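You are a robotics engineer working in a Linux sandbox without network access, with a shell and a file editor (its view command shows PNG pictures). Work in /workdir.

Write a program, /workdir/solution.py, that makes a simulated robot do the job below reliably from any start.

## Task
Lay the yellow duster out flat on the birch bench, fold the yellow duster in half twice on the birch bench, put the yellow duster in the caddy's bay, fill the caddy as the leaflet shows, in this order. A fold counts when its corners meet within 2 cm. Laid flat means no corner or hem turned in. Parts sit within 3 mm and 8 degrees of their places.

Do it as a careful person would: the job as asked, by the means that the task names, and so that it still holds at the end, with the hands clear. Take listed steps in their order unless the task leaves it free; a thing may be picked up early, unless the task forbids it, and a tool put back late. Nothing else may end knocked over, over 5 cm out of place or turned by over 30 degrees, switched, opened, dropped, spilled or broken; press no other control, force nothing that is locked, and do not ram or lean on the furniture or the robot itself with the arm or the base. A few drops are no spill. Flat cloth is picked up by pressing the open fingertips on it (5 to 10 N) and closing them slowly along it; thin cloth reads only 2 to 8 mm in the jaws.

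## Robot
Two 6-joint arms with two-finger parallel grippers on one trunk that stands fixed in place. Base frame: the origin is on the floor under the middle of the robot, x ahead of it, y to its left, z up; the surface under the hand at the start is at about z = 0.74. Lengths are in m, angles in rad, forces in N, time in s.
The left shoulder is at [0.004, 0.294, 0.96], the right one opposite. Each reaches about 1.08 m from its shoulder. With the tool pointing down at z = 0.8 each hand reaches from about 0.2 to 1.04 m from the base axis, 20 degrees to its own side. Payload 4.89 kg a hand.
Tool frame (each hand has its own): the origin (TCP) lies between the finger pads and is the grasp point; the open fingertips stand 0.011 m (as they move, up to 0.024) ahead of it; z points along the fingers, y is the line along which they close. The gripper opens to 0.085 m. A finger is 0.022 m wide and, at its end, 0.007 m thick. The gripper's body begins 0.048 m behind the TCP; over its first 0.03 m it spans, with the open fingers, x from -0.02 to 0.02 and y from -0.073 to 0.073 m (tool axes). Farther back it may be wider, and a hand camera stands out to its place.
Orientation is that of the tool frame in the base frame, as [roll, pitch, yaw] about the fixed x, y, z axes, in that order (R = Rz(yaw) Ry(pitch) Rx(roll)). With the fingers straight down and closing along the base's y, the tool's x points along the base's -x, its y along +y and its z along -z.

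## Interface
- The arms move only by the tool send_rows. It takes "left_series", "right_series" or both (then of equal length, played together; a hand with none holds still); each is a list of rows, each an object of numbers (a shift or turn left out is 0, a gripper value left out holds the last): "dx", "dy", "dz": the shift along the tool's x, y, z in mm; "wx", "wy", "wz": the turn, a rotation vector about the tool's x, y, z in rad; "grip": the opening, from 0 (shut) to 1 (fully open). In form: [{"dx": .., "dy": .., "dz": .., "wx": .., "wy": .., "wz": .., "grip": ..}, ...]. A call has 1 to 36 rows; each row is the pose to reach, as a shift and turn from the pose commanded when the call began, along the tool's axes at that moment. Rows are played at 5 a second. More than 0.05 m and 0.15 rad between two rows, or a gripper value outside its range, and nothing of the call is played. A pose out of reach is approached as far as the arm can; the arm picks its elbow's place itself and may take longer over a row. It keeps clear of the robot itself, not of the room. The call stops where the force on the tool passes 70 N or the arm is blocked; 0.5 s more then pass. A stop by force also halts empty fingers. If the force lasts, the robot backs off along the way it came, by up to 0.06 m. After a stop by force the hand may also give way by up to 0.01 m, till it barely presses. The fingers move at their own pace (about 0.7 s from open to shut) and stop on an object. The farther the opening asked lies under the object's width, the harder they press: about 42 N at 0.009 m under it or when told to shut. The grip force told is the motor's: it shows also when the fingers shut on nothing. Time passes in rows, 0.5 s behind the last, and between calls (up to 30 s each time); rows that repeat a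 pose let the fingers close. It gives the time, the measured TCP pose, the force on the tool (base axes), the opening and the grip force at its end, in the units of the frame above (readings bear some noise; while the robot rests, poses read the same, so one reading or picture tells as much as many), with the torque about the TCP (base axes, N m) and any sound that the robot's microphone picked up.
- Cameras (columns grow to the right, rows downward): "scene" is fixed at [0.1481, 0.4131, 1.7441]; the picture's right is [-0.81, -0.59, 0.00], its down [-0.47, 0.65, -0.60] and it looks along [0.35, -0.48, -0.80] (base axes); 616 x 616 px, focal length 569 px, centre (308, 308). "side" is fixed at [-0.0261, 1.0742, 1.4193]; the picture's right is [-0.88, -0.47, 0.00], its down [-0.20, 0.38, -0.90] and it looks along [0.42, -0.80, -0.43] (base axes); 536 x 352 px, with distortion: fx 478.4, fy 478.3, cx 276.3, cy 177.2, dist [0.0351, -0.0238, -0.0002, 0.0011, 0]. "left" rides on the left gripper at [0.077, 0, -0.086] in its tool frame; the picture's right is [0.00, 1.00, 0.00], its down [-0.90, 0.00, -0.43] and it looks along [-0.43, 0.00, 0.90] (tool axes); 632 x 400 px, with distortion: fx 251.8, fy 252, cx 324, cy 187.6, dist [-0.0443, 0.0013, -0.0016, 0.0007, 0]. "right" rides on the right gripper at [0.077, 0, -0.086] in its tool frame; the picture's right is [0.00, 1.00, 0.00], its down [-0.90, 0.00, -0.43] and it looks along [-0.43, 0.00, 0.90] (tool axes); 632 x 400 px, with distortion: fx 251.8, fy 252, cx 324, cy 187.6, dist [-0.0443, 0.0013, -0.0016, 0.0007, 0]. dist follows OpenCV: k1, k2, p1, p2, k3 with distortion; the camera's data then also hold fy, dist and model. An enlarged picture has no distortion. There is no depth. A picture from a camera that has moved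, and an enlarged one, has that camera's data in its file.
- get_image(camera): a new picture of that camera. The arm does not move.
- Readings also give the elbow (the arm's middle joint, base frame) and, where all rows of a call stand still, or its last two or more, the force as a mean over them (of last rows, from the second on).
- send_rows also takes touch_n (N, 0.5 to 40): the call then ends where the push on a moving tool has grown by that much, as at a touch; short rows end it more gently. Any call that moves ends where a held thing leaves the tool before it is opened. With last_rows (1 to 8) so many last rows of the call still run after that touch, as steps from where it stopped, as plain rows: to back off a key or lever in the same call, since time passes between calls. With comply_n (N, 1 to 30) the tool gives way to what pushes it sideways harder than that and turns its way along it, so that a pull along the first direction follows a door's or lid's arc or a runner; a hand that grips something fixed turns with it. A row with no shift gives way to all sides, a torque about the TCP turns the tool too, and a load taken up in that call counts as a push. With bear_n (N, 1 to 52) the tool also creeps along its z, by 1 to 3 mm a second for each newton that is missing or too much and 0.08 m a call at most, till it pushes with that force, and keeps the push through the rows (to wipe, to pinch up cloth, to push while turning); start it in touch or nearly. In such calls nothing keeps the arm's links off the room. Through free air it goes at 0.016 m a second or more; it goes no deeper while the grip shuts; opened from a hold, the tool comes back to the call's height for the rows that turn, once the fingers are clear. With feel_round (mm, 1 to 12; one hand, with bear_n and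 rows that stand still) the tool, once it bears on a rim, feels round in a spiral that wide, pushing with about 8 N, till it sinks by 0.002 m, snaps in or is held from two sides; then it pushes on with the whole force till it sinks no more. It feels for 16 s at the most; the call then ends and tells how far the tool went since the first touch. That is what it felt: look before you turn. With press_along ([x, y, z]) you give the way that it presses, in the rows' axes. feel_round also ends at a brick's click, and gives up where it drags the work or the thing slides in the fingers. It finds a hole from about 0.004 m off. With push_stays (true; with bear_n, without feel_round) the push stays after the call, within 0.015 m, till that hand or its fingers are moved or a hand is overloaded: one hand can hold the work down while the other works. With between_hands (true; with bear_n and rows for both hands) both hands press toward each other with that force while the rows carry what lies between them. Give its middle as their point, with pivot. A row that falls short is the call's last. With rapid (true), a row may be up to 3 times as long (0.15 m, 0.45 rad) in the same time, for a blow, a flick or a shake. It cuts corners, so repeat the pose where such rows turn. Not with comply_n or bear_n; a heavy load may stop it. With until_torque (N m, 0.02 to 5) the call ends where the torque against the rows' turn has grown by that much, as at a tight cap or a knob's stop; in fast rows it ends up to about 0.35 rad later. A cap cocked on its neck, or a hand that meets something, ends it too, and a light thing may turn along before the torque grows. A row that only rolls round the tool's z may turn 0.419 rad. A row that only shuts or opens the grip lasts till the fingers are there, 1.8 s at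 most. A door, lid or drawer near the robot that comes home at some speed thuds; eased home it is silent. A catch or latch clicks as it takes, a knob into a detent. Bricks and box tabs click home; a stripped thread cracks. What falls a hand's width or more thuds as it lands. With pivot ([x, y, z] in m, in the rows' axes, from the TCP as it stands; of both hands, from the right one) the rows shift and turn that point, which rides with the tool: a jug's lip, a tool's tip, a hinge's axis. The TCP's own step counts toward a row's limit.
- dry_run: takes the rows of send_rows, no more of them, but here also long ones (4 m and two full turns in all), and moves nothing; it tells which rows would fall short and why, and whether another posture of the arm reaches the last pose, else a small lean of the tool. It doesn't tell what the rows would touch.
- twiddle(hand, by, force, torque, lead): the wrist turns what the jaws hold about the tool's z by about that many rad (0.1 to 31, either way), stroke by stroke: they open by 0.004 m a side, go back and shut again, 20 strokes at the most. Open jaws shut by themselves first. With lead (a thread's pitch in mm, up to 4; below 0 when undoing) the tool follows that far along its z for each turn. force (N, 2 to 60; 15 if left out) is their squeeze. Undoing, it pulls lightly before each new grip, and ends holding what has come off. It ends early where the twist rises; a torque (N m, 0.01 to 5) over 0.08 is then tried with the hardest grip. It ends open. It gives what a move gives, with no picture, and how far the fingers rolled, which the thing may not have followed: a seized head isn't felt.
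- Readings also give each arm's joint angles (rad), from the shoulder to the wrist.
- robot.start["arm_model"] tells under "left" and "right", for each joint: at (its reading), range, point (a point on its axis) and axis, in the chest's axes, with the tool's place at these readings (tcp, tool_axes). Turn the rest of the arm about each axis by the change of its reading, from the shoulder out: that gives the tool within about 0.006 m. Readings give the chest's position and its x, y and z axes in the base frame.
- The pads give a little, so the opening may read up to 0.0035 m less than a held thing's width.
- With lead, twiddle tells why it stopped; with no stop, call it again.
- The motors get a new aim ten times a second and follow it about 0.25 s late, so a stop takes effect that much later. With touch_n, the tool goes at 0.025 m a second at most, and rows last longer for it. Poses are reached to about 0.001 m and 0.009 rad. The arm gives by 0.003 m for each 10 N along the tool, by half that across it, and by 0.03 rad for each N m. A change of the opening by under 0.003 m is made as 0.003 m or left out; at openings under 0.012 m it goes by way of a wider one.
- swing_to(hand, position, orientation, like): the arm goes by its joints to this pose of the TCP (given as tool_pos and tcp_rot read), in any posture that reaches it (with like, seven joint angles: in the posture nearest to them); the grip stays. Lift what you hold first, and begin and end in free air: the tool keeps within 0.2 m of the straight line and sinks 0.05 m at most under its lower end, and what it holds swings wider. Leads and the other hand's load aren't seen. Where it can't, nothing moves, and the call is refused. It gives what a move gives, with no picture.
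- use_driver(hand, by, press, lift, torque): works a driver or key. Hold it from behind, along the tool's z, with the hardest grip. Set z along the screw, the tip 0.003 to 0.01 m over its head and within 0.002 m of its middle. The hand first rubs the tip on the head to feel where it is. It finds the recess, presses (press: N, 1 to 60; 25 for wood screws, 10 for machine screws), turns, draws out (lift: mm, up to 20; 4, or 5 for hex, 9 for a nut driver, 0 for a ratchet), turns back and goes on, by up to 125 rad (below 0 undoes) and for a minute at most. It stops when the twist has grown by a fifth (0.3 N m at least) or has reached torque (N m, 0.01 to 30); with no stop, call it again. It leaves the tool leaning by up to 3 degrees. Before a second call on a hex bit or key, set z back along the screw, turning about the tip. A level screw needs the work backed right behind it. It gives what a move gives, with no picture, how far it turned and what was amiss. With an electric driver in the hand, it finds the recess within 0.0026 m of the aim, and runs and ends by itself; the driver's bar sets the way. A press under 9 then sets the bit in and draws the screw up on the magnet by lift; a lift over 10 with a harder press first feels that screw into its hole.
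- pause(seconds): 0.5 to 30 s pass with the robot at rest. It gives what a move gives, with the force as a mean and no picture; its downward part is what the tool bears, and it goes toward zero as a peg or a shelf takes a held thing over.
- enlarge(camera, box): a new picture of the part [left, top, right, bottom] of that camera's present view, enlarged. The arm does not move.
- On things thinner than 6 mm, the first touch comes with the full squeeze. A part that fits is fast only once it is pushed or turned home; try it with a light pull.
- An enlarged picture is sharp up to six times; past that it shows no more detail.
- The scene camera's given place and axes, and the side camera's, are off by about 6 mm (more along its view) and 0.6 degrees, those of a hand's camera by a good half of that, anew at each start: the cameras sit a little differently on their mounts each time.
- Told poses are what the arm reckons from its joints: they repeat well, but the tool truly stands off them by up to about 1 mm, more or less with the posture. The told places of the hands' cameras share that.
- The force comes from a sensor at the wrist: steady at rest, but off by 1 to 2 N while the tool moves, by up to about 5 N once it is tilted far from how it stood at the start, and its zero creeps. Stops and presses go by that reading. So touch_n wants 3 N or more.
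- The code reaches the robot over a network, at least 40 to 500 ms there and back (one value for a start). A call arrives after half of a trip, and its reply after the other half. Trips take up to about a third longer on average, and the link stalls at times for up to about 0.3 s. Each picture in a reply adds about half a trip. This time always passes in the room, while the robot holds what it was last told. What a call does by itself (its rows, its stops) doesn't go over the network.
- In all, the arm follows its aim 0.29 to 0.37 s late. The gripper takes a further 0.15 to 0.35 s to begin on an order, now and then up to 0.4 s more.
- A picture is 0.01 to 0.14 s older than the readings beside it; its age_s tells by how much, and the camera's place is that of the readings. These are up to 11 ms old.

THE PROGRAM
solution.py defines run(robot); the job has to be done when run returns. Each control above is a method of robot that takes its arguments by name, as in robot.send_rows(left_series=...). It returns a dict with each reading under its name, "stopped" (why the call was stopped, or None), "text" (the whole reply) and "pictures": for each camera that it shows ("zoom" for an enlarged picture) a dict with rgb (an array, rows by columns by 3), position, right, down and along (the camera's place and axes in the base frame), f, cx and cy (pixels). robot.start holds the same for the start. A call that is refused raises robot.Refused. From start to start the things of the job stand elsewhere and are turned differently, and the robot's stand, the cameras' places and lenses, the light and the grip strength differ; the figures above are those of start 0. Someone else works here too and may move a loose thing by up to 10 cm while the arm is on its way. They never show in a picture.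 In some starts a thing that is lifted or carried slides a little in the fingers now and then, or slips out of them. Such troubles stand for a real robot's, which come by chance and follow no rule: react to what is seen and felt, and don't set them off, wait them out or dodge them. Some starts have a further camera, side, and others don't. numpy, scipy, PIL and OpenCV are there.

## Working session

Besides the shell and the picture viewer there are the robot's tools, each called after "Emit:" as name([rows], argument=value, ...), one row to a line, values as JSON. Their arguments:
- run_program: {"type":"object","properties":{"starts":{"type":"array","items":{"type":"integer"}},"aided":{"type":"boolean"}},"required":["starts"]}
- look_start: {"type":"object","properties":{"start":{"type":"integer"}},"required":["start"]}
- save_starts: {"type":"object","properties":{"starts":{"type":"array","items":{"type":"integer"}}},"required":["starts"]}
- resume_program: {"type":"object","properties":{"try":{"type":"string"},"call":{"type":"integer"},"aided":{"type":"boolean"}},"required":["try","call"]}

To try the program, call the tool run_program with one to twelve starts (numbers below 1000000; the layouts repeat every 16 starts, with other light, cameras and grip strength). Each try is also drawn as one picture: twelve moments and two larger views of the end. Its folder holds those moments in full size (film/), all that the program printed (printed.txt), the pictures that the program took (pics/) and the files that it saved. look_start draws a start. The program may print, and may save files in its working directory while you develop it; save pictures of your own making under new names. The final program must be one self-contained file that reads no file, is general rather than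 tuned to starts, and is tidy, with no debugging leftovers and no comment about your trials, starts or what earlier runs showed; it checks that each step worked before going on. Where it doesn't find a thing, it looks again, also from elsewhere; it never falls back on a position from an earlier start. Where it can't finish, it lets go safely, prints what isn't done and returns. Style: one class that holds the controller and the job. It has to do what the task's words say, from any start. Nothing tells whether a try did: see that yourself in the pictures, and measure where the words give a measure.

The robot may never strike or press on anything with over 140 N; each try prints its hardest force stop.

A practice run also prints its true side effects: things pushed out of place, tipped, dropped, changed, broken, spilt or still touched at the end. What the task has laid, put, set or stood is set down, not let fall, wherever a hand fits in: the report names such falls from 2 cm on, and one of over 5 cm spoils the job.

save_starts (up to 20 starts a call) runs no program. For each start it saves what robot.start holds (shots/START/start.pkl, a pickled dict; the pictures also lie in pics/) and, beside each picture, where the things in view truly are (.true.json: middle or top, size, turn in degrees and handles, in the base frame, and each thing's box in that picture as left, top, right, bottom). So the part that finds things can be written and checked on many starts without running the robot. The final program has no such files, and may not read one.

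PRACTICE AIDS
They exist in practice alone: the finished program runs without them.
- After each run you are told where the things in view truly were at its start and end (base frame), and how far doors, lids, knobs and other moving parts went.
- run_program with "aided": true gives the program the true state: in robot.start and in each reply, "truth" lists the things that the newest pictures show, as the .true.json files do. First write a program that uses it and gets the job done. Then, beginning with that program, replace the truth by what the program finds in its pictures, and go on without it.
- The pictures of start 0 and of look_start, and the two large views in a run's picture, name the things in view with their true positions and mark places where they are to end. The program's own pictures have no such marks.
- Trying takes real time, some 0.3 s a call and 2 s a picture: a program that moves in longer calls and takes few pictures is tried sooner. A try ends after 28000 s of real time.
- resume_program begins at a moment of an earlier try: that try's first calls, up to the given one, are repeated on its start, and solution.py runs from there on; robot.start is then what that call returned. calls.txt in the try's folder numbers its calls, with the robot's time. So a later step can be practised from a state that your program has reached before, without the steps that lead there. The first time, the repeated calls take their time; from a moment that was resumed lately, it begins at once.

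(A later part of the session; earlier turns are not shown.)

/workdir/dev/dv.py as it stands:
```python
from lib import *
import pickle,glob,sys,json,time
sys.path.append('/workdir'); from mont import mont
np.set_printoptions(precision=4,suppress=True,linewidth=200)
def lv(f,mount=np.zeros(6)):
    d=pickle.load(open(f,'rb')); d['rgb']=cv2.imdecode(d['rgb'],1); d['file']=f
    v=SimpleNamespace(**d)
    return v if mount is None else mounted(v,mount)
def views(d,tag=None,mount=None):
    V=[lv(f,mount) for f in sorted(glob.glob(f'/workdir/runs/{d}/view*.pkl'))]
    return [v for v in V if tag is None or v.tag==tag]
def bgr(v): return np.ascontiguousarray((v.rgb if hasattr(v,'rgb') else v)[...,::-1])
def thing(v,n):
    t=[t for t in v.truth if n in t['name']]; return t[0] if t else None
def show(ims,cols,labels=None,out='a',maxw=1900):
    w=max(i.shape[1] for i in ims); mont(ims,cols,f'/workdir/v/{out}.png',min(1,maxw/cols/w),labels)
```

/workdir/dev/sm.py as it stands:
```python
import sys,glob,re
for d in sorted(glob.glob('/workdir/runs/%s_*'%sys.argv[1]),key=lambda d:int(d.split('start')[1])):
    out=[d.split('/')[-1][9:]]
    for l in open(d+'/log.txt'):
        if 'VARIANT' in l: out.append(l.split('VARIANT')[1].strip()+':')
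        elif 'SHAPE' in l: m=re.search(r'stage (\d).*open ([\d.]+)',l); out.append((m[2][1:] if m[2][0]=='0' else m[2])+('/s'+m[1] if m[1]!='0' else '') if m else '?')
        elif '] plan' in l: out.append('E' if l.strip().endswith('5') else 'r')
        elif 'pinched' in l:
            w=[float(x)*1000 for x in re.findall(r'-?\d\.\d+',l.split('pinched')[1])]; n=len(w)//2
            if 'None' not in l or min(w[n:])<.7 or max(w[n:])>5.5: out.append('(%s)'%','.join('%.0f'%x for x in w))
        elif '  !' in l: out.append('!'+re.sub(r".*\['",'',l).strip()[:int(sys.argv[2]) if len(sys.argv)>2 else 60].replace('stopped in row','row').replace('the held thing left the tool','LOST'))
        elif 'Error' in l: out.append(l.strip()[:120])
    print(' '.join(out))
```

Emit:
run_program(starts=[0,1,2,3,4,5,7,8,10,13,14,15], aided=true)

```text
start 0: the program ran to its end; ended at 366 s after 131 calls; force stops 0; side effects: polish cloth on the floor; picture: runs/027_start0/film.png
truly, at the start (base frame, m): yellow duster middle [0.462, 0.335, 0.758], its own corners [[0.462, 0.3, 0.741], [0.361, 0.349, 0.751], [0.391, 0.268, 0.77], [0.593, 0.308, 0.741]], 29% lying open; birch bench top [0.685, 0.07, 0.74], turned 90.0 degrees; caddy's bay top [0.522, 0.105, 0.747], turned -40.0 degrees; finishing caddy middle [0.479, 0.053, 0.754], turned -40.0 degrees; pine stain bottle middle [0.529, -0.273, 0.783], turned -105.0 degrees; cherry stain bottle middle [0.432, -0.406, 0.752], turned 2.0 degrees; mahogany stain bottle middle [0.37, -0.171, 0.783], turned -170.0 degrees; walnut stain bottle middle [0.302, -0.306, 0.752], turned -90.0 degrees; ebony stain bottle middle [0.435, -0.335, 0.783], turned 110.0 degrees; clear wax jar middle [0.374, -0.246, 0.772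], turned -3.0 degrees; dark wax jar middle [0.51, -0.205, 0.772], turned -90.0 degrees; gilt cream jar middle [0.44, -0.27, 0.772], turned -90.0 degrees; stubby wax brush middle [0.58, -0.238, 0.81], turned -90.0 degrees; stubby wax brush middle [0.58, -0.302, 0.81], turned -90.0 degrees; stain board middle [0.475, -0.27, 0.756], turned -90.0 degrees; caddy leaflet middle [0.799, 0.128, 0.873], turned -97.0 degrees
truly, at the end (base frame, m): yellow duster middle [0.272, 0.381, 0.009], its own corners [[0.395, 0.366, 0.01], [0.237, 0.562, 0.008], [0.155, 0.312, 0.002], [0.228, 0.251, 0.01]], 54% lying open; birch bench top [0.685, 0.07, 0.74], turned 90.0 degrees; caddy's bay top [0.522, 0.105, 0.747], turned -40.0 degrees; finishing caddy middle [0.479, 0.053, 0.754], turned -40.0 degrees; pine stain bottle middle [0.529, -0.273, 0.783], turned -105.0 degrees; cherry stain bottle middle [0.432, -0.406, 0.752], turned 2.0 degrees; mahogany stain bottle middle [0.37, -0.171, 0.783], turned -170.0 degrees; walnut stain bottle middle [0.302, -0.306, 0.752], turned -90.0 degrees; ebony stain bottle middle [0.435, -0.335, 0.783], turned 110.0 degrees; clear wax jar middle [0.374, -0.246, 0.772], turned -3.0 degrees; dark wax jar middle [0.51, -0.205, 0.772], turned -90.0 degrees; gilt cream jar middle [0.44, -0.27, 0.772], turned -90.0 degrees; stubby wax brush middle [0.58, -0.238, 0.81], turned -90.0 degrees; stubby wax brush middle [0.58, -0.302, 0.81], turned -90.0 degrees; stain board middle [0.475, -0.27, 0.756], turned -90.0 degrees; caddy leaflet middle [0.799, 0.128, 0.873], turned -97.0 degrees

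start 1: the program ran to its end; ended at 542 s after 205 calls; force stops 0; side effects: none; picture: runs/027_start1/film.png
truly, at the start (base frame, m): yellow duster middle [0.619, 0.317, 0.757], its own corners [[0.61, 0.281, 0.741], [0.542, 0.321, 0.741], [0.64, 0.234, 0.753], [0.755, 0.308, 0.741]], 28% lying open; birch bench top [0.785, 0.07, 0.74], turned 90.0 degrees; caddy's bay top [0.663, -0.039, 0.747], turned -93.0 degrees; finishing caddy middle [0.596, -0.035, 0.754], turned -93.0 degrees; pine stain bottle middle [0.392, -0.202, 0.752], turned -85.0 degrees; cherry stain bottle middle [0.599, -0.264, 0.783], turned -96.0 degrees; mahogany stain bottle middle [0.449, -0.282, 0.783], turned 129.0 degrees; walnut stain bottle middle [0.746, -0.178, 0.752], turned -89.0 degrees; ebony stain bottle middle [0.479, -0.238, 0.783], turned -180.0 degrees; clear wax jar middle [0.476, -0.42, 0.759], turned -3.0 degrees; dark wax jar middle [0.569, -0.336, 0.772], turned 140.0 degrees; gilt cream jar middle [0.648, -0.364, 0.772], turned 82.0 degrees; stubby wax brush middle [0.68, -0.238, 0.81], turned -90.0 degrees; stubby wax brush middle [0.68, -0.302, 0.81], turned -90.0 degrees; stain board middle [0.575, -0.27, 0.756], turned -90.0 degrees; caddy leaflet middle [0.906, 0.075, 0.873], turned -86.0 degrees
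truly, at the end (base frame, m): yellow duster middle [0.558, 0.276, 0.742], its own corners [[0.415, 0.149, 0.741], [0.677, 0.137, 0.741], [0.673, 0.404, 0.741], [0.434, 0.338, 0.741]], 86% lying open; birch bench top [0.785, 0.07, 0.74], turned 90.0 degrees; caddy's bay top [0.696, -0.057, 0.747], turned -100.0 degrees; finishing caddy middle [0.63, -0.045, 0.754], turned -100.0 degrees; pine stain bottle middle [0.392, -0.202, 0.752], turned -85.0 degrees; cherry stain bottle middle [0.599, -0.264, 0.783], turned -96.0 degrees; mahogany stain bottle middle [0.449, -0.282, 0.783], turned 129.0 degrees; walnut stain bottle middle [0.746, -0.182, 0.752], turned -95.0 degrees; ebony stain bottle middle [0.479, -0.238, 0.783], turned -180.0 degrees; clear wax jar middle [0.476, -0.42, 0.759], turned -3.0 degrees; dark wax jar middle [0.569, -0.336, 0.772], turned 140.0 degrees; gilt cream jar middle [0.648, -0.364, 0.772], turned 82.0 degrees; stubby wax brush middle [0.68, -0.238, 0.81], turned -90.0 degrees; stubby wax brush middle [0.68, -0.302, 0.81], turned -90.0 degrees; stain board middle [0.575, -0.27, 0.756], turned -90.0 degrees; teal t-shirt middle [0.753, 0.595, 0.774], its own corners (two of the hem, then the upper outer ends) [[0.822, 0.595, 0.742], [0.766, 0.595, 0.741], [0.725, 0.689, 0.741], [0.812, 0.513, 0.745]], the middle of its top edge [0.662, 0.601, 0.741], 21% lying open

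start 2: the program ran to its end; ended at 109 s after 38 calls; force stops 0; side effects: polish cloth on the floor; picture: runs/027_start2/film.png
truly, at the start (base frame, m): yellow duster middle [0.564, 0.318, 0.753], its own corners [[0.543, 0.282, 0.741], [0.468, 0.325, 0.741], [0.623, 0.28, 0.764], [0.702, 0.315, 0.741]], 28% lying open; birch bench top [0.685, 0.07, 0.74], turned 90.0 degrees; caddy's bay top [0.538, 0.026, 0.747], turned -83.0 degrees; finishing caddy middle [0.471, 0.018, 0.754], turned -83.0 degrees; pine stain bottle middle [0.307, -0.283, 0.752], turned 90.0 degrees; cherry stain bottle middle [0.645, -0.187, 0.752], turned 89.0 degrees; mahogany stain bottle middle [0.5, -0.176, 0.783], turned -108.0 degrees; walnut stain bottle middle [0.643, -0.344, 0.752], turned 88.0 degrees; ebony stain bottle middle [0.427, -0.267, 0.783], turned 143.0 degrees; clear wax jar middle [0.353, -0.224, 0.772], turned -81.0 degrees; dark wax jar middle [0.485, -0.339, 0.772], turned -111.0 degrees; gilt cream jar middle [0.513, -0.24, 0.772], turned -21.0 degrees; stubby wax brush middle [0.58, -0.238, 0.81], turned -90.0 degrees; stubby wax brush middle [0.58, -0.302, 0.81], turned -90.0 degrees; caddy leaflet middle [0.812, 0.061, 0.873], turned -85.0 degrees; stain board middle [0.475, -0.27, 0.756], turned -90.0 degrees
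truly, at the end (base frame, m): yellow duster middle [0.231, 0.142, 0.024], its own corners [[0.372, 0.106, 0.001], [0.223, 0.109, 0.001], [0.076, 0.228, 0.044], [0.314, 0.208, 0.002]], 45% lying open; birch bench top [0.685, 0.07, 0.74], turned 90.0 degrees; caddy's bay top [0.538, 0.026, 0.747], turned -83.0 degrees; finishing caddy middle [0.471, 0.018, 0.754], turned -83.0 degrees; pine stain bottle middle [0.307, -0.283, 0.752], turned 90.0 degrees; cherry stain bottle middle [0.645, -0.187, 0.752], turned 89.0 degrees; mahogany stain bottle middle [0.5, -0.176, 0.783], turned -108.0 degrees; walnut stain bottle middle [0.643, -0.344, 0.752], turned 88.0 degrees; ebony stain bottle middle [0.427, -0.267, 0.783], turned 143.0 degrees; clear wax jar middle [0.353, -0.224, 0.772], turned -81.0 degrees; dark wax jar middle [0.485, -0.339, 0.772], turned -111.0 degrees; gilt cream jar middle [0.513, -0.24, 0.772], turned -21.0 degrees; stubby wax brush middle [0.58, -0.238, 0.81], turned -90.0 degrees; stubby wax brush middle [0.58, -0.302, 0.81], turned -90.0 degrees; stain board middle [0.475, -0.27, 0.756], turned -90.0 degrees; caddy leaflet middle [0.812, 0.061, 0.873], turned -85.0 degrees

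start 3: the program ran to its end; ended at 594 s after 233 calls; force stops 0; side effects: none; picture: runs/027_start3/film.png
truly, at the start (base frame, m): yellow duster middle [0.637, 0.338, 0.758], its own corners [[0.622, 0.298, 0.741], [0.554, 0.331, 0.741], [0.678, 0.313, 0.776], [0.766, 0.309, 0.741]], 25% lying open; birch bench top [0.785, 0.07, 0.74], turned 90.0 degrees; caddy's bay top [0.643, -0.033, 0.747], turned -92.0 degrees; finishing caddy middle [0.576, -0.031, 0.754], turned -92.0 degrees; pine stain bottle middle [0.556, -0.332, 0.783], turned -113.0 degrees; cherry stain bottle middle [0.585, -0.413, 0.752], turned 0.0 degrees; mahogany stain bottle middle [0.475, -0.228, 0.783], turned 139.0 degrees; walnut stain bottle middle [0.524, -0.416, 0.752], turned -7.0 degrees; ebony stain bottle middle [0.407, -0.277, 0.752], turned -90.0 degrees; clear wax jar middle [0.406, -0.405, 0.759], turned -25.0 degrees; dark wax jar middle [0.748, -0.401, 0.759], turned -132.0 degrees; gilt cream jar middle [0.54, -0.27, 0.772], turned -90.0 degrees; stubby wax brush middle [0.68, -0.238, 0.81], turned -90.0 degrees; stubby wax brush middle [0.68, -0.302, 0.81], turned -90.0 degrees; stain board middle [0.575, -0.27, 0.756], turned -90.0 degrees; caddy leaflet middle [0.911, -0.036, 0.873], turned -97.0 degrees
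truly, at the end (base frame, m): yellow duster middle [0.612, 0.31, 0.75], its own corners [[0.483, 0.328, 0.741], [0.581, 0.324, 0.747], [0.72, 0.373, 0.762], [0.675, 0.175, 0.749]], 39% lying open; birch bench top [0.785, 0.07, 0.74], turned 90.0 degrees; caddy's bay top [0.643, -0.033, 0.747], turned -92.0 degrees; finishing caddy middle [0.576, -0.031, 0.754], turned -92.0 degrees; pine stain bottle middle [0.556, -0.332, 0.783], turned -113.0 degrees; cherry stain bottle middle [0.585, -0.413, 0.752], turned 0.0 degrees; mahogany stain bottle middle [0.475, -0.228, 0.783], turned 139.0 degrees; walnut stain bottle middle [0.524, -0.416, 0.752], turned -7.0 degrees; ebony stain bottle middle [0.407, -0.277, 0.752], turned -90.0 degrees; clear wax jar middle [0.406, -0.405, 0.759], turned -25.0 degrees; dark wax jar middle [0.748, -0.401, 0.759], turned -132.0 degrees; gilt cream jar middle [0.54, -0.27, 0.772], turned -90.0 degrees; stubby wax brush middle [0.68, -0.238, 0.81], turned -90.0 degrees; stubby wax brush middle [0.68, -0.302, 0.81], turned -90.0 degrees; teal t-shirt middle [0.753, 0.595, 0.774], its own corners (two of the hem, then the upper outer ends) [[0.822, 0.595, 0.742], [0.766, 0.595, 0.741], [0.725, 0.689, 0.741], [0.812, 0.513, 0.745]], the middle of its top edge [0.662, 0.601, 0.741], 21% lying open; stain board middle [0.575, -0.27, 0.756], turned -90.0 degrees

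start 4: the program ran to its end; ended at 607 s after 226 calls; force stops 0; side effects: none; picture: runs/027_start4/film.png
truly, at the start (base frame, m): yellow duster middle [0.628, 0.272, 0.755], its own corners [[0.626, 0.248, 0.741], [0.516, 0.257, 0.743], [0.605, 0.319, 0.77], [0.722, 0.241, 0.741]], 23% lying open; birch bench top [0.785, 0.02, 0.74], turned 90.0 degrees; caddy's bay top [0.65, 0.024, 0.747], turned -85.0 degrees; finishing caddy middle [0.583, 0.018, 0.754], turned -85.0 degrees; pine stain bottle middle [0.497, -0.311, 0.783], turned -16.0 degrees; cherry stain bottle middle [0.541, -0.235, 0.783], turned 113.0 degrees; mahogany stain bottle middle [0.59, -0.37, 0.783], turned 111.0 degrees; walnut stain bottle middle [0.632, -0.24, 0.783], turned -135.0 degrees; ebony stain bottle middle [0.698, -0.226, 0.783], turned 118.0 degrees; clear wax jar middle [0.496, -0.377, 0.772], turned -92.0 degrees; dark wax jar middle [0.632, -0.316, 0.772], turned -17.0 degrees; gilt cream jar middle [0.563, -0.314, 0.772], turned -92.0 degrees; stubby wax brush middle [0.704, -0.287, 0.81], turned -92.0 degrees; stubby wax brush middle [0.702, -0.351, 0.81], turned -92.0 degrees; stain board middle [0.598, -0.315, 0.756], turned -92.0 degrees; caddy leaflet middle [0.907, -0.069, 0.873], turned -90.0 degrees
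truly, at the end (base frame, m): yellow duster middle [0.646, 0.016, 0.754], its own corners [[0.597, 0.064, 0.771], [0.583, 0.081, 0.763], [0.563, 0.075, 0.749], [0.626, 0.065, 0.752]], 27% lying open; birch bench top [0.785, 0.02, 0.74], turned 90.0 degrees; caddy's bay top [0.65, 0.024, 0.747], turned -85.0 degrees; finishing caddy middle [0.583, 0.018, 0.754], turned -85.0 degrees; pine stain bottle middle [0.497, -0.311, 0.783], turned -16.0 degrees; cherry stain bottle middle [0.541, -0.235, 0.783], turned 113.0 degrees; mahogany stain bottle middle [0.59, -0.37, 0.783], turned 111.0 degrees; walnut stain bottle middle [0.632, -0.24, 0.783], turned -135.0 degrees; ebony stain bottle middle [0.698, -0.226, 0.783], turned 118.0 degrees; clear wax jar middle [0.496, -0.377, 0.772], turned -92.0 degrees; dark wax jar middle [0.632, -0.316, 0.772], turned -17.0 degrees; gilt cream jar middle [0.563, -0.314, 0.772], turned -92.0 degrees; stubby wax brush middle [0.704, -0.287, 0.81], turned -92.0 degrees; stubby wax brush middle [0.702, -0.351, 0.81], turned -92.0 degrees; caddy leaflet middle [0.907, -0.069, 0.873], turned -90.0 degrees; stain board middle [0.598, -0.315, 0.756], turned -92.0 degrees

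start 5: the program ran to its end; ended at 414 s after 156 calls; force stops 0; side effects: polish cloth on the floor; picture: runs/027_start5/film.png
truly, at the start (base frame, m): yellow duster middle [0.561, 0.275, 0.756], its own corners [[0.574, 0.267, 0.741], [0.474, 0.256, 0.76], [0.479, 0.232, 0.757], [0.703, 0.278, 0.741]], 29% lying open; birch bench top [0.785, 0.07, 0.74], turned 90.0 degrees; caddy's bay top [0.665, 0.027, 0.747], turned -90.0 degrees; finishing caddy middle [0.598, 0.027, 0.754], turned -90.0 degrees; pine stain bottle middle [0.637, -0.41, 0.752], turned 6.0 degrees; cherry stain bottle middle [0.571, -0.368, 0.783], turned 6.0 degrees; mahogany stain bottle middle [0.395, -0.197, 0.752], turned -89.0 degrees; walnut stain bottle middle [0.631, -0.223, 0.783], turned 59.0 degrees; ebony stain bottle middle [0.568, -0.218, 0.783], turned 80.0 degrees; clear wax jar middle [0.394, -0.275, 0.759], turned -89.0 degrees; dark wax jar middle [0.762, -0.187, 0.759], turned 88.0 degrees; gilt cream jar middle [0.45, -0.343, 0.772], turned -163.0 degrees; stubby wax brush middle [0.68, -0.238, 0.81], turned -90.0 degrees; stubby wax brush middle [0.68, -0.302, 0.81], turned -90.0 degrees; stain board middle [0.575, -0.27, 0.756], turned -90.0 degrees; caddy leaflet middle [0.924, 0.025, 0.873], turned -89.0 degrees
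truly, at the end (base frame, m): yellow duster middle [0.389, 0.317, 0.01], its own corners [[0.374, 0.496, 0.015], [0.382, 0.357, 0.005], [0.403, 0.133, 0.011], [0.483, 0.259, 0.001]], 39% lying open; birch bench top [0.785, 0.07, 0.74], turned 90.0 degrees; caddy's bay top [0.665, 0.027, 0.747], turned -90.0 degrees; finishing caddy middle [0.598, 0.027, 0.754], turned -90.0 degrees; pine stain bottle middle [0.637, -0.41, 0.752], turned 6.0 degrees; cherry stain bottle middle [0.571, -0.368, 0.783], turned 6.0 degrees; mahogany stain bottle middle [0.395, -0.197, 0.752], turned -89.0 degrees; walnut stain bottle middle [0.631, -0.223, 0.783], turned 59.0 degrees; ebony stain bottle middle [0.568, -0.218, 0.783], turned 80.0 degrees; clear wax jar middle [0.394, -0.275, 0.759], turned -89.0 degrees; dark wax jar middle [0.762, -0.187, 0.759], turned 88.0 degrees; gilt cream jar middle [0.45, -0.343, 0.772], turned -163.0 degrees; stubby wax brush middle [0.68, -0.238, 0.81], turned -90.0 degrees; stubby wax brush middle [0.68, -0.302, 0.81], turned -90.0 degrees; stain board middle [0.575, -0.27, 0.756], turned -90.0 degrees; chair leaflet middle [1.084, 0.36, 1.493], turned -90.0 degrees

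start 7: the program ran to its end; ended at 546 s after 222 calls; force stops 0; side effects: none; picture: runs/027_start7/film.png
truly, at the start (base frame, m): yellow duster middle [0.557, 0.267, 0.754], its own corners [[0.544, 0.231, 0.741], [0.465, 0.274, 0.741], [0.482, 0.222, 0.767], [0.705, 0.248, 0.741]], 32% lying open; birch bench top [0.735, 0.07, 0.74], turned 90.0 degrees; caddy's bay top [0.479, -0.004, 0.747], turned 86.0 degrees; finishing caddy middle [0.546, -0.008, 0.754], turned 86.0 degrees; pine stain bottle middle [0.636, -0.186, 0.783], turned 86.0 degrees; cherry stain bottle middle [0.554, -0.137, 0.765], turned -174.0 degrees; mahogany stain bottle middle [0.574, -0.237, 0.783], turned -46.0 degrees; walnut stain bottle middle [0.682, -0.415, 0.752], turned -1.0 degrees; ebony stain bottle middle [0.483, -0.297, 0.783], turned 103.0 degrees; clear wax jar middle [0.492, -0.196, 0.772], turned -109.0 degrees; dark wax jar middle [0.559, -0.344, 0.772], turned -10.0 degrees; gilt cream jar middle [0.347, -0.201, 0.759], turned 86.0 degrees; stubby wax brush middle [0.637, -0.238, 0.81], turned -92.0 degrees; stubby wax brush middle [0.635, -0.302, 0.81], turned -92.0 degrees; caddy leaflet middle [0.861, 0.074, 0.873], turned -86.0 degrees; stain board middle [0.531, -0.267, 0.756], turned -92.0 degrees
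truly, at the end (base frame, m): yellow duster middle [0.503, 0.299, 0.742], its own corners [[0.378, 0.158, 0.741], [0.64, 0.179, 0.742], [0.631, 0.428, 0.741], [0.371, 0.428, 0.741]], 92% lying open; birch bench top [0.735, 0.07, 0.74], turned 90.0 degrees; caddy's bay top [0.479, -0.004, 0.747], turned 86.0 degrees; finishing caddy middle [0.546, -0.008, 0.754], turned 86.0 degrees; pine stain bottle middle [0.636, -0.186, 0.783], turned 86.0 degrees; cherry stain bottle middle [0.554, -0.137, 0.765], turned -174.0 degrees; mahogany stain bottle middle [0.574, -0.237, 0.783], turned -46.0 degrees; walnut stain bottle middle [0.682, -0.415, 0.752], turned -1.0 degrees; ebony stain bottle middle [0.483, -0.297, 0.783], turned 103.0 degrees; clear wax jar middle [0.492, -0.196, 0.772], turned -109.0 degrees; dark wax jar middle [0.559, -0.344, 0.772], turned -10.0 degrees; gilt cream jar middle [0.347, -0.201, 0.759], turned 86.0 degrees; stubby wax brush middle [0.637, -0.238, 0.81], turned -92.0 degrees; stubby wax brush middle [0.635, -0.302, 0.81], turned -92.0 degrees; stain board middle [0.531, -0.267, 0.756], turned -92.0 degrees; teal t-shirt middle [0.703, 0.595, 0.774], its own corners (two of the hem, then the upper outer ends) [[0.772, 0.595, 0.742], [0.716, 0.595, 0.741], [0.675, 0.689, 0.741], [0.762, 0.513, 0.745]], the middle of its top edge [0.612, 0.601, 0.741], 21% lying open

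start 8: the program ran to its end; ended at 74 s after 28 calls; force stops 1, the hardest at 70 N; side effects: none; picture: runs/027_start8/film.png
truly, at the start (base frame, m): yellow duster middle [0.491, 0.196, 0.756], its own corners [[0.501, 0.173, 0.751], [0.404, 0.172, 0.764], [0.41, 0.18, 0.758], [0.625, 0.194, 0.741]], 27% lying open; birch bench top [0.735, -0.03, 0.74], turned 90.0 degrees; caddy's bay top [0.549, -0.137, 0.747], turned -173.0 degrees; finishing caddy middle [0.541, -0.07, 0.754], turned -173.0 degrees; pine stain bottle middle [0.647, -0.507, 0.752], turned 5.0 degrees; cherry stain bottle middle [0.652, -0.28, 0.783], turned 148.0 degrees; mahogany stain bottle middle [0.487, -0.347, 0.783], turned 131.0 degrees; walnut stain bottle middle [0.508, -0.299, 0.783], turned -49.0 degrees; ebony stain bottle middle [0.562, -0.372, 0.783], turned -19.0 degrees; clear wax jar middle [0.391, -0.518, 0.759], turned 180.0 degrees; dark wax jar middle [0.488, -0.465, 0.772], turned 72.0 degrees; gilt cream jar middle [0.413, -0.377, 0.772], turned -62.0 degrees; stubby wax brush middle [0.63, -0.338, 0.81], turned -90.0 degrees; stubby wax brush middle [0.63, -0.402, 0.81], turned -90.0 degrees; stain board middle [0.525, -0.37, 0.756], turned -90.0 degrees; caddy leaflet middle [0.857, -0.029, 0.873], turned -81.0 degrees
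truly, at the end (base frame, m): yellow duster middle [0.399, 0.235, 0.746], its own corners [[0.322, 0.137, 0.687], [0.536, 0.159, 0.753], [0.509, 0.245, 0.755], [0.329, 0.386, 0.741]], 54% lying open; birch bench top [0.735, -0.03, 0.74], turned 90.0 degrees; caddy's bay top [0.549, -0.137, 0.747], turned -173.0 degrees; finishing caddy middle [0.541, -0.07, 0.754], turned -173.0 degrees; pine stain bottle middle [0.647, -0.507, 0.752], turned 5.0 degrees; cherry stain bottle middle [0.652, -0.28, 0.783], turned 148.0 degrees; mahogany stain bottle middle [0.487, -0.347, 0.783], turned 131.0 degrees; walnut stain bottle middle [0.508, -0.299, 0.783], turned -49.0 degrees; ebony stain bottle middle [0.562, -0.372, 0.783], turned -19.0 degrees; clear wax jar middle [0.391, -0.518, 0.759], turned 180.0 degrees; dark wax jar middle [0.488, -0.465, 0.772], turned 72.0 degrees; gilt cream jar middle [0.413, -0.377, 0.772], turned -62.0 degrees; stubby wax brush middle [0.63, -0.338, 0.81], turned -90.0 degrees; stubby wax brush middle [0.63, -0.402, 0.81], turned -90.0 degrees; teal t-shirt middle [0.703, 0.495, 0.774], its own corners (two of the hem, then the upper outer ends) [[0.772, 0.495, 0.742], [0.716, 0.495, 0.741], [0.675, 0.589, 0.741], [0.762, 0.413, 0.745]], the middle of its top edge [0.612, 0.501, 0.741], 21% lying open; caddy leaflet middle [0.857, -0.029, 0.873], turned -81.0 degrees

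start 10: the program ran to its end; ended at 639 s after 252 calls; force stops 0; side effects: none; picture: runs/027_start10/film.png
truly, at the start (base frame, m): yellow duster middle [0.517, 0.228, 0.756], its own corners [[0.521, 0.203, 0.744], [0.434, 0.223, 0.741], [0.528, 0.167, 0.766], [0.654, 0.203, 0.741]], 29% lying open; birch bench top [0.685, 0.02, 0.74], turned 90.0 degrees; caddy's bay top [0.417, -0.087, 0.747], turned 176.0 degrees; finishing caddy middle [0.421, -0.02, 0.754], turned 176.0 degrees; pine stain bottle middle [0.391, -0.357, 0.783], turned -82.0 degrees; cherry stain bottle middle [0.453, -0.412, 0.783], turned 93.0 degrees; mahogany stain bottle middle [0.458, -0.261, 0.783], turned -150.0 degrees; walnut stain bottle middle [0.558, -0.407, 0.783], turned 169.0 degrees; ebony stain bottle middle [0.488, -0.342, 0.783], turned -11.0 degrees; clear wax jar middle [0.376, -0.414, 0.772], turned 133.0 degrees; dark wax jar middle [0.593, -0.254, 0.772], turned -109.0 degrees; gilt cream jar middle [0.348, -0.249, 0.772], turned -50.0 degrees; stubby wax brush middle [0.583, -0.304, 0.81], turned -93.0 degrees; stubby wax brush middle [0.58, -0.368, 0.81], turned -93.0 degrees; stain board middle [0.477, -0.331, 0.756], turned -93.0 degrees; caddy leaflet middle [0.786, 0.079, 0.873], turned -83.0 degrees
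truly, at the end (base frame, m): yellow duster middle [0.42, -0.093, 0.752], its own corners [[0.346, -0.153, 0.752], [0.354, -0.154, 0.755], [0.349, -0.15, 0.759], [0.374, -0.142, 0.756]], 25% lying open; birch bench top [0.685, 0.02, 0.74], turned 90.0 degrees; caddy's bay top [0.418, -0.09, 0.747], turned 177.0 degrees; finishing caddy middle [0.422, -0.023, 0.754], turned 177.0 degrees; pine stain bottle middle [0.391, -0.357, 0.783], turned -82.0 degrees; cherry stain bottle middle [0.453, -0.412, 0.783], turned 93.0 degrees; mahogany stain bottle middle [0.458, -0.261, 0.783], turned -150.0 degrees; walnut stain bottle middle [0.558, -0.407, 0.783], turned 169.0 degrees; ebony stain bottle middle [0.488, -0.342, 0.783], turned -11.0 degrees; clear wax jar middle [0.376, -0.414, 0.772], turned 133.0 degrees; dark wax jar middle [0.593, -0.254, 0.772], turned -109.0 degrees; gilt cream jar middle [0.348, -0.249, 0.772], turned -50.0 degrees; stubby wax brush middle [0.583, -0.304, 0.81], turned -93.0 degrees; stubby wax brush middle [0.58, -0.368, 0.81], turned -93.0 degrees; stain board middle [0.477, -0.331, 0.756], turned -93.0 degrees; caddy leaflet middle [0.786, 0.079, 0.873], turned -83.0 degrees

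start 13: the program ran to its end; ended at 574 s after 223 calls; force stops 0; side effects: none; picture: runs/027_start13/film.png
truly, at the start (base frame, m): yellow duster middle [0.498, 0.248, 0.759], its own corners [[0.512, 0.235, 0.741], [0.418, 0.231, 0.741], [0.429, 0.172, 0.748], [0.63, 0.217, 0.741]], 31% lying open; birch bench top [0.735, 0.02, 0.74], turned 90.0 degrees; caddy's bay top [0.571, 0.089, 0.747], turned -35.0 degrees; finishing caddy middle [0.532, 0.035, 0.754], turned -35.0 degrees; pine stain bottle middle [0.349, -0.236, 0.752], turned -91.0 degrees; cherry stain bottle middle [0.456, -0.35, 0.783], turned -90.0 degrees; mahogany stain bottle middle [0.493, -0.315, 0.783], turned 179.0 degrees; walnut stain bottle middle [0.408, -0.319, 0.783], turned -178.0 degrees; ebony stain bottle middle [0.456, -0.227, 0.783], turned 2.0 degrees; clear wax jar middle [0.394, -0.378, 0.772], turned -23.0 degrees; dark wax jar middle [0.52, -0.369, 0.772], turned -146.0 degrees; gilt cream jar middle [0.649, -0.392, 0.772], turned 92.0 degrees; stubby wax brush middle [0.63, -0.288, 0.81], turned -90.0 degrees; stubby wax brush middle [0.63, -0.352, 0.81], turned -90.0 degrees; stain board middle [0.525, -0.32, 0.756], turned -90.0 degrees; caddy leaflet middle [0.858, 0.037, 0.873], turned -91.0 degrees
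truly, at the end (base frame, m): yellow duster middle [0.513, 0.364, 0.745], its own corners [[0.605, 0.47, 0.747], [0.39, 0.37, 0.741], [0.392, 0.239, 0.741], [0.639, 0.257, 0.741]], 66% lying open; birch bench top [0.735, 0.02, 0.74], turned 90.0 degrees; caddy's bay top [0.629, 0.065, 0.747], turned -50.0 degrees; finishing caddy middle [0.577, 0.023, 0.754], turned -50.0 degrees; pine stain bottle middle [0.349, -0.236, 0.752], turned -91.0 degrees; cherry stain bottle middle [0.456, -0.35, 0.783], turned -90.0 degrees; mahogany stain bottle middle [0.493, -0.315, 0.783], turned 179.0 degrees; walnut stain bottle middle [0.408, -0.319, 0.783], turned -178.0 degrees; ebony stain bottle middle [0.456, -0.227, 0.783], turned 2.0 degrees; clear wax jar middle [0.394, -0.378, 0.772], turned -23.0 degrees; dark wax jar middle [0.52, -0.369, 0.772], turned -146.0 degrees; gilt cream jar middle [0.649, -0.392, 0.772], turned 92.0 degrees; stubby wax brush middle [0.63, -0.288, 0.81], turned -90.0 degrees; stubby wax brush middle [0.63, -0.352, 0.81], turned -90.0 degrees; teal t-shirt middle [0.703, 0.545, 0.773], its own corners (two of the hem, then the upper outer ends) [[0.772, 0.545, 0.742], [0.716, 0.545, 0.741], [0.675, 0.639, 0.741], [0.762, 0.463, 0.745]], the middle of its top edge [0.612, 0.551, 0.741], 21% lying open; stain board middle [0.525, -0.32, 0.756], turned -90.0 degrees

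start 14: the program ran to its end; ended at 604 s after 231 calls; force stops 0; side effects: none; picture: runs/027_start14/film.png
truly, at the start (base frame, m): yellow duster middle [0.65, 0.231, 0.756], its own corners [[0.653, 0.195, 0.749], [0.565, 0.22, 0.741], [0.632, 0.141, 0.751], [0.796, 0.227, 0.741]], 29% lying open; birch bench top [0.785, 0.02, 0.74], turned 90.0 degrees; caddy's bay top [0.667, -0.062, 0.747], turned -90.0 degrees; finishing caddy middle [0.6, -0.062, 0.754], turned -90.0 degrees; pine stain bottle middle [0.609, -0.249, 0.783], turned -172.0 degrees; cherry stain bottle middle [0.563, -0.245, 0.783], turned 16.0 degrees; mahogany stain bottle middle [0.445, -0.238, 0.783], turned 47.0 degrees; walnut stain bottle middle [0.449, -0.4, 0.783], turned -153.0 degrees; ebony stain bottle middle [0.653, -0.403, 0.783], turned -72.0 degrees; clear wax jar middle [0.554, -0.467, 0.759], turned -180.0 degrees; dark wax jar middle [0.447, -0.296, 0.772], turned -40.0 degrees; gilt cream jar middle [0.762, -0.36, 0.759], turned 141.0 degrees; stubby wax brush middle [0.68, -0.288, 0.81], turned -90.0 degrees; stubby wax brush middle [0.68, -0.352, 0.81], turned -90.0 degrees; stain board middle [0.575, -0.32, 0.756], turned -90.0 degrees; caddy leaflet middle [0.93, -0.043, 0.873], turned -95.0 degrees
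truly, at the end (base frame, m): yellow duster middle [0.614, 0.25, 0.743], its own corners [[0.557, 0.345, 0.741], [0.558, 0.366, 0.741], [0.562, 0.11, 0.742], [0.536, 0.139, 0.75]], 50% lying open; birch bench top [0.785, 0.02, 0.74], turned 90.0 degrees; caddy's bay top [0.667, -0.062, 0.747], turned -90.0 degrees; finishing caddy middle [0.6, -0.062, 0.754], turned -90.0 degrees; pine stain bottle middle [0.609, -0.249, 0.783], turned -172.0 degrees; cherry stain bottle middle [0.563, -0.245, 0.783], turned 16.0 degrees; mahogany stain bottle middle [0.445, -0.238, 0.783], turned 47.0 degrees; walnut stain bottle middle [0.449, -0.4, 0.783], turned -153.0 degrees; ebony stain bottle middle [0.653, -0.403, 0.783], turned -72.0 degrees; clear wax jar middle [0.554, -0.467, 0.759], turned -180.0 degrees; dark wax jar middle [0.447, -0.296, 0.772], turned -40.0 degrees; gilt cream jar middle [0.762, -0.36, 0.759], turned 141.0 degrees; stubby wax brush middle [0.68, -0.288, 0.81], turned -90.0 degrees; stubby wax brush middle [0.68, -0.352, 0.81], turned -90.0 degrees; teal t-shirt middle [0.753, 0.545, 0.774], its own corners (two of the hem, then the upper outer ends) [[0.822, 0.545, 0.742], [0.766, 0.545, 0.741], [0.725, 0.639, 0.741], [0.812, 0.463, 0.745]], the middle of its top edge [0.662, 0.551, 0.741], 21% lying open; stain board middle [0.575, -0.32, 0.756], turned -90.0 degrees

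start 15: the program ran to its end; ended at 55 s after 24 calls; force stops 0; side effects: polish cloth is still touched; picture: runs/027_start15/film.png
truly, at the start (base frame, m): yellow duster middle [0.599, 0.35, 0.756], its own corners [[0.588, 0.31, 0.741], [0.511, 0.343, 0.741], [0.551, 0.268, 0.773], [0.739, 0.335, 0.741]], 29% lying open; birch bench top [0.735, 0.07, 0.74], turned 90.0 degrees; caddy's bay top [0.602, 0.043, 0.747], turned -99.0 degrees; finishing caddy middle [0.536, 0.053, 0.754], turned -99.0 degrees; pine stain bottle middle [0.648, -0.205, 0.783], turned -121.0 degrees; cherry stain bottle middle [0.427, -0.345, 0.783], turned 84.0 degrees; mahogany stain bottle middle [0.4, -0.224, 0.783], turned 73.0 degrees; walnut stain bottle middle [0.562, -0.301, 0.783], turned -120.0 degrees; ebony stain bottle middle [0.549, -0.364, 0.783], turned -178.0 degrees; clear wax jar middle [0.39, -0.279, 0.772], turned -5.0 degrees; dark wax jar middle [0.555, -0.193, 0.772], turned 19.0 degrees; gilt cream jar middle [0.481, -0.27, 0.772], turned -93.0 degrees; stubby wax brush middle [0.622, -0.245, 0.81], turned -93.0 degrees; stubby wax brush middle [0.619, -0.309, 0.81], turned -93.0 degrees; caddy leaflet middle [0.857, 0.058, 0.873], turned -98.0 degrees; stain board middle [0.516, -0.272, 0.756], turned -93.0 degrees
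truly, at the end (base frame, m): yellow duster middle [0.452, 0.372, 0.843], its own corners [[0.448, 0.378, 0.759], [0.478, 0.339, 0.741], [0.497, 0.416, 0.777], [0.487, 0.391, 0.975]], 14% lying open; birch bench top [0.735, 0.07, 0.74], turned 90.0 degrees; caddy's bay top [0.602, 0.043, 0.747], turned -99.0 degrees; finishing caddy middle [0.536, 0.053, 0.754], turned -99.0 degrees; pine stain bottle middle [0.648, -0.205, 0.783], turned -121.0 degrees; cherry stain bottle middle [0.427, -0.345, 0.783], turned 84.0 degrees; mahogany stain bottle middle [0.4, -0.224, 0.783], turned 73.0 degrees; walnut stain bottle middle [0.562, -0.301, 0.783], turned -120.0 degrees; ebony stain bottle middle [0.549, -0.364, 0.783], turned -178.0 degrees; clear wax jar middle [0.39, -0.279, 0.772], turned -5.0 degrees; dark wax jar middle [0.555, -0.193, 0.772], turned 19.0 degrees; gilt cream jar middle [0.481, -0.27, 0.772], turned -93.0 degrees; stubby wax brush middle [0.622, -0.245, 0.81], turned -93.0 degrees; stubby wax brush middle [0.619, -0.309, 0.81], turned -93.0 degrees; teal t-shirt middle [0.703, 0.595, 0.774], its own corners (two of the hem, then the upper outer ends) [[0.772, 0.595, 0.742], [0.716, 0.595, 0.741], [0.675, 0.689, 0.741], [0.762, 0.513, 0.745]], the middle of its top edge [0.612, 0.601, 0.741], 21% lying open
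```

```bash
cd /workdir/dev; python sm.py 027; for k in 4 10 14; do grep -h -E "PEEK|stage [1-4]" /workdir/runs/027_start$k/log.txt | cut -c1-220; echo; done; python vc.py 6 027_start4 027_start10
```

```text
0 - A 25 0.05: .29 E .64 E .70 E (7,8,2,8) .71 E .77 E ![119 332]    ! send_rows ["left hand out of reach, approache raise RuntimeError("the duster isn't to be seen") RuntimeError: the duster isn't to be seen
1 o B 80 0.05: .28 E .69 E .74 E .55 E .86 E .79 E !row 6 (right hand): LOST; (3,8,3,0) .93 E .86 E .86
2 - C 25 0.04: .28 E ![26 77]    ! send_rows ["left hand out of reach, approached  raise RuntimeError("the duster isn't to be seen") RuntimeError: the duster isn't to be seen
3 o A 80 0.04: .25 E .50 E .70 E !row 11 (left hand): LOST; (0,2,0,2) .55 E .99 E .52/s1 E .32/s2 E .30 E .37 E .39
4 - B 25 0.05: .23 E .43 E .66 E (8,2,8,2) .62 E .56 E (8,2,8,2) (8,8) .97 E .53/s1 E .28/s2 r .27/s3
5 o A 80 0.05: .29 E (10,2,10,2) .63 E .56 E .58 E .44 E .61 E raise RuntimeError("the duster isn't to be seen") RuntimeError: the duster isn't to be seen
7 - C 0 0.04: .32 E (10,2,10,2) .84 E .66 E .84 E .84 E .81 E .83 E .75 E .70 E .92
8 - B 25 0.04: .27 E !row 14 (left hand): the force on the tool passed  raise RuntimeError(f"the arms were stopped: {stopped}") RuntimeError: the arms were stopped: stopped in row 14 (left hand): the force on the tool passed its limit at 70 N (the 
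10 o C 80 0.04: .29 E .50 E .51 E .47 E .69 E .73 E .68 E .99 E .53/s1 E .26/s2 r .25/s3
13 o A 25 0.05: .31 E (7,3,7,3) .28 E .31 E .31 E .55 E .55 E (9,2,9,2) (8,8) .88 E (10,3,10,3) (10,9) .86 E .66
14 - B 80 0.05: .29 E (6,2,6,2) .53 E .53 E (8,2,8,2) .72 E (8,9,8,8) .80 E (2,9,2,9) .96 E .52/s1 E .53 E .50
15 - A 0 0.04: .29 E !row 16 (right hand): LOST
[154 444] PEEK pinch l [285. 273. 120. 112.] r [110. 128. 285. 261.] z [3. 1. 1. 7.]
[159 452] PEEK hang l [292. 286. 125. 116.] r [109. 136. 288. 263.] z [64. 33. 46. 54.]
[161 457] PEEK laid l [293. 287. 123. 115.] r [111. 137. 290. 263.] z [4. 2. 1. 8.]
[175 487] SHAPE it6 stage 1 area 0.518 rect [0.149 0.29 ] sides [0.133 0.29  0.143 0.274] diag [0.313 0.315] h98 0.014 TRUE open 0.53 half 0.036 quarter 0.293 top 0.755 cz 0.748 bay 0
[181 510] PEEK pinch l [117. 109. 136.  95.] r [146. 157. 172. 142.] z [4. 1. 1. 8.]
[186 519] PEEK hang l [119. 113. 140. 106.] r [145. 159. 177. 152.] z [51. 57. 29. 64.]
[188 524] PEEK laid l [118. 109. 135. 104.] r [145. 157. 172. 150.] z [10. 12.  7.  8.]
[202 556] SHAPE it7 stage 2 area 0.278 rect [0.151 0.153] sides [0.142 0.156 0.15  0.137] diag [0.205 0.207] h98 0.050 TRUE open 0.28 half 0.029 quarter 0.032 top 0.762 cz 0.752 bay 0
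[208 572] PEEK pinch l [103. 121. 143. 115.] r [704. 723. 716. 718.] z [13. 12.  7.  8.]
[211 577] PEEK hang l [108. 128. 156. 130.] r [491. 515. 532. 516.] z [80. 64. 33. 57.]
[213 581] PEEK laid l [108. 126. 144.  82.] r [536. 548. 542. 557.] z [31. 23.  9. 12.]
[226 607] SHAPE it8 stage 3 area 0.273 rect [0.144 0.156] sides [0.143 0.154 0.136 0.149] diag [0.212 0.199] h98 0.031 TRUE open 0.27 half 0.035 quarter 0.064 top 0.780 cz 0.771 bay 1

[179 486] PEEK pinch l [283. 279. 124. 116.] r [121. 122. 284. 271.] z [4. 9. 1. 1.]
[184 492] PEEK hang l [285. 281. 127. 113.] r [122. 122. 287. 265.] z [49. 48. 44. 56.]
[186 497] PEEK laid l [285. 285. 126. 116.] r [121. 124. 287. 269.] z [7. 1. 3. 2.]
[200 523] SHAPE it8 stage 1 area 0.503 rect [0.138 0.28 ] sides [0.275 0.135 0.278 0.137] diag [0.308 0.307] h98 0.008 TRUE open 0.53 half 0.018 quarter 0.277 top 0.753 cz 0.747 bay 0
[206 551] PEEK pinch l [136. 140. 140. 122.] r [647. 649. 872. 857.] z [7. 1. 3. 2.]
[209 556] PEEK hang l [138. 141. 144. 126.] r [616. 636. 637. 639.] z [52. 40. 37. 53.]
[211 561] PEEK laid l [135. 141. 143. 126.] r [638. 644. 636. 642.] z [4. 1. 6. 6.]
[224 583] SHAPE it9 stage 2 area 0.262 rect [0.141 0.146] sides [0.142 0.14  0.142 0.136] diag [0.204 0.192] h98 0.044 TRUE open 0.26 half 0.009 quarter 0.016 top 0.764 cz 0.746 bay 0
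[230 598] PEEK pinch l [147. 148. 151. 135.] r [102. 109. 107.  92.] z [3. 1. 5. 6.]
[235 606] PEEK hang l [166. 159. 158. 135.] r [127. 117. 117.  91.] z [47. 57. 58. 83.]
[237 610] PEEK laid l [161. 155. 156. 133.] r [117. 109. 113.  88.] z [12. 16. 19. 16.]
[252 638] SHAPE it10 stage 3 area 0.253 rect [0.143 0.146] sides [0.141 0.143 0.134 0.134] diag [0.206 0.184] h98 0.021 TRUE open 0.25 half 0.026 quarter 0.030 top 0.773 cz 0.759 bay 1

[164 441] PEEK pinch l [102. 107. 278. 264.] r [277. 265. 107. 116.] z [4. 6. 1. 1.]
[169 447] PEEK hang l [111. 107. 280. 263.] r [295. 269. 108. 129.] z [64. 64. 64. 42.]
[171 451] PEEK laid l [113. 108. 280. 261.] r [298. 272. 107. 128.] z [ 1.  7.  1. 10.]
[185 477] SHAPE it6 stage 1 area 0.510 rect [0.148 0.294] sides [0.279 0.12  0.293 0.153] diag [0.316 0.317] h98 0.015 TRUE open 0.52 half 0.040 quarter 0.296 top 0.762 cz 0.750 bay 0
```

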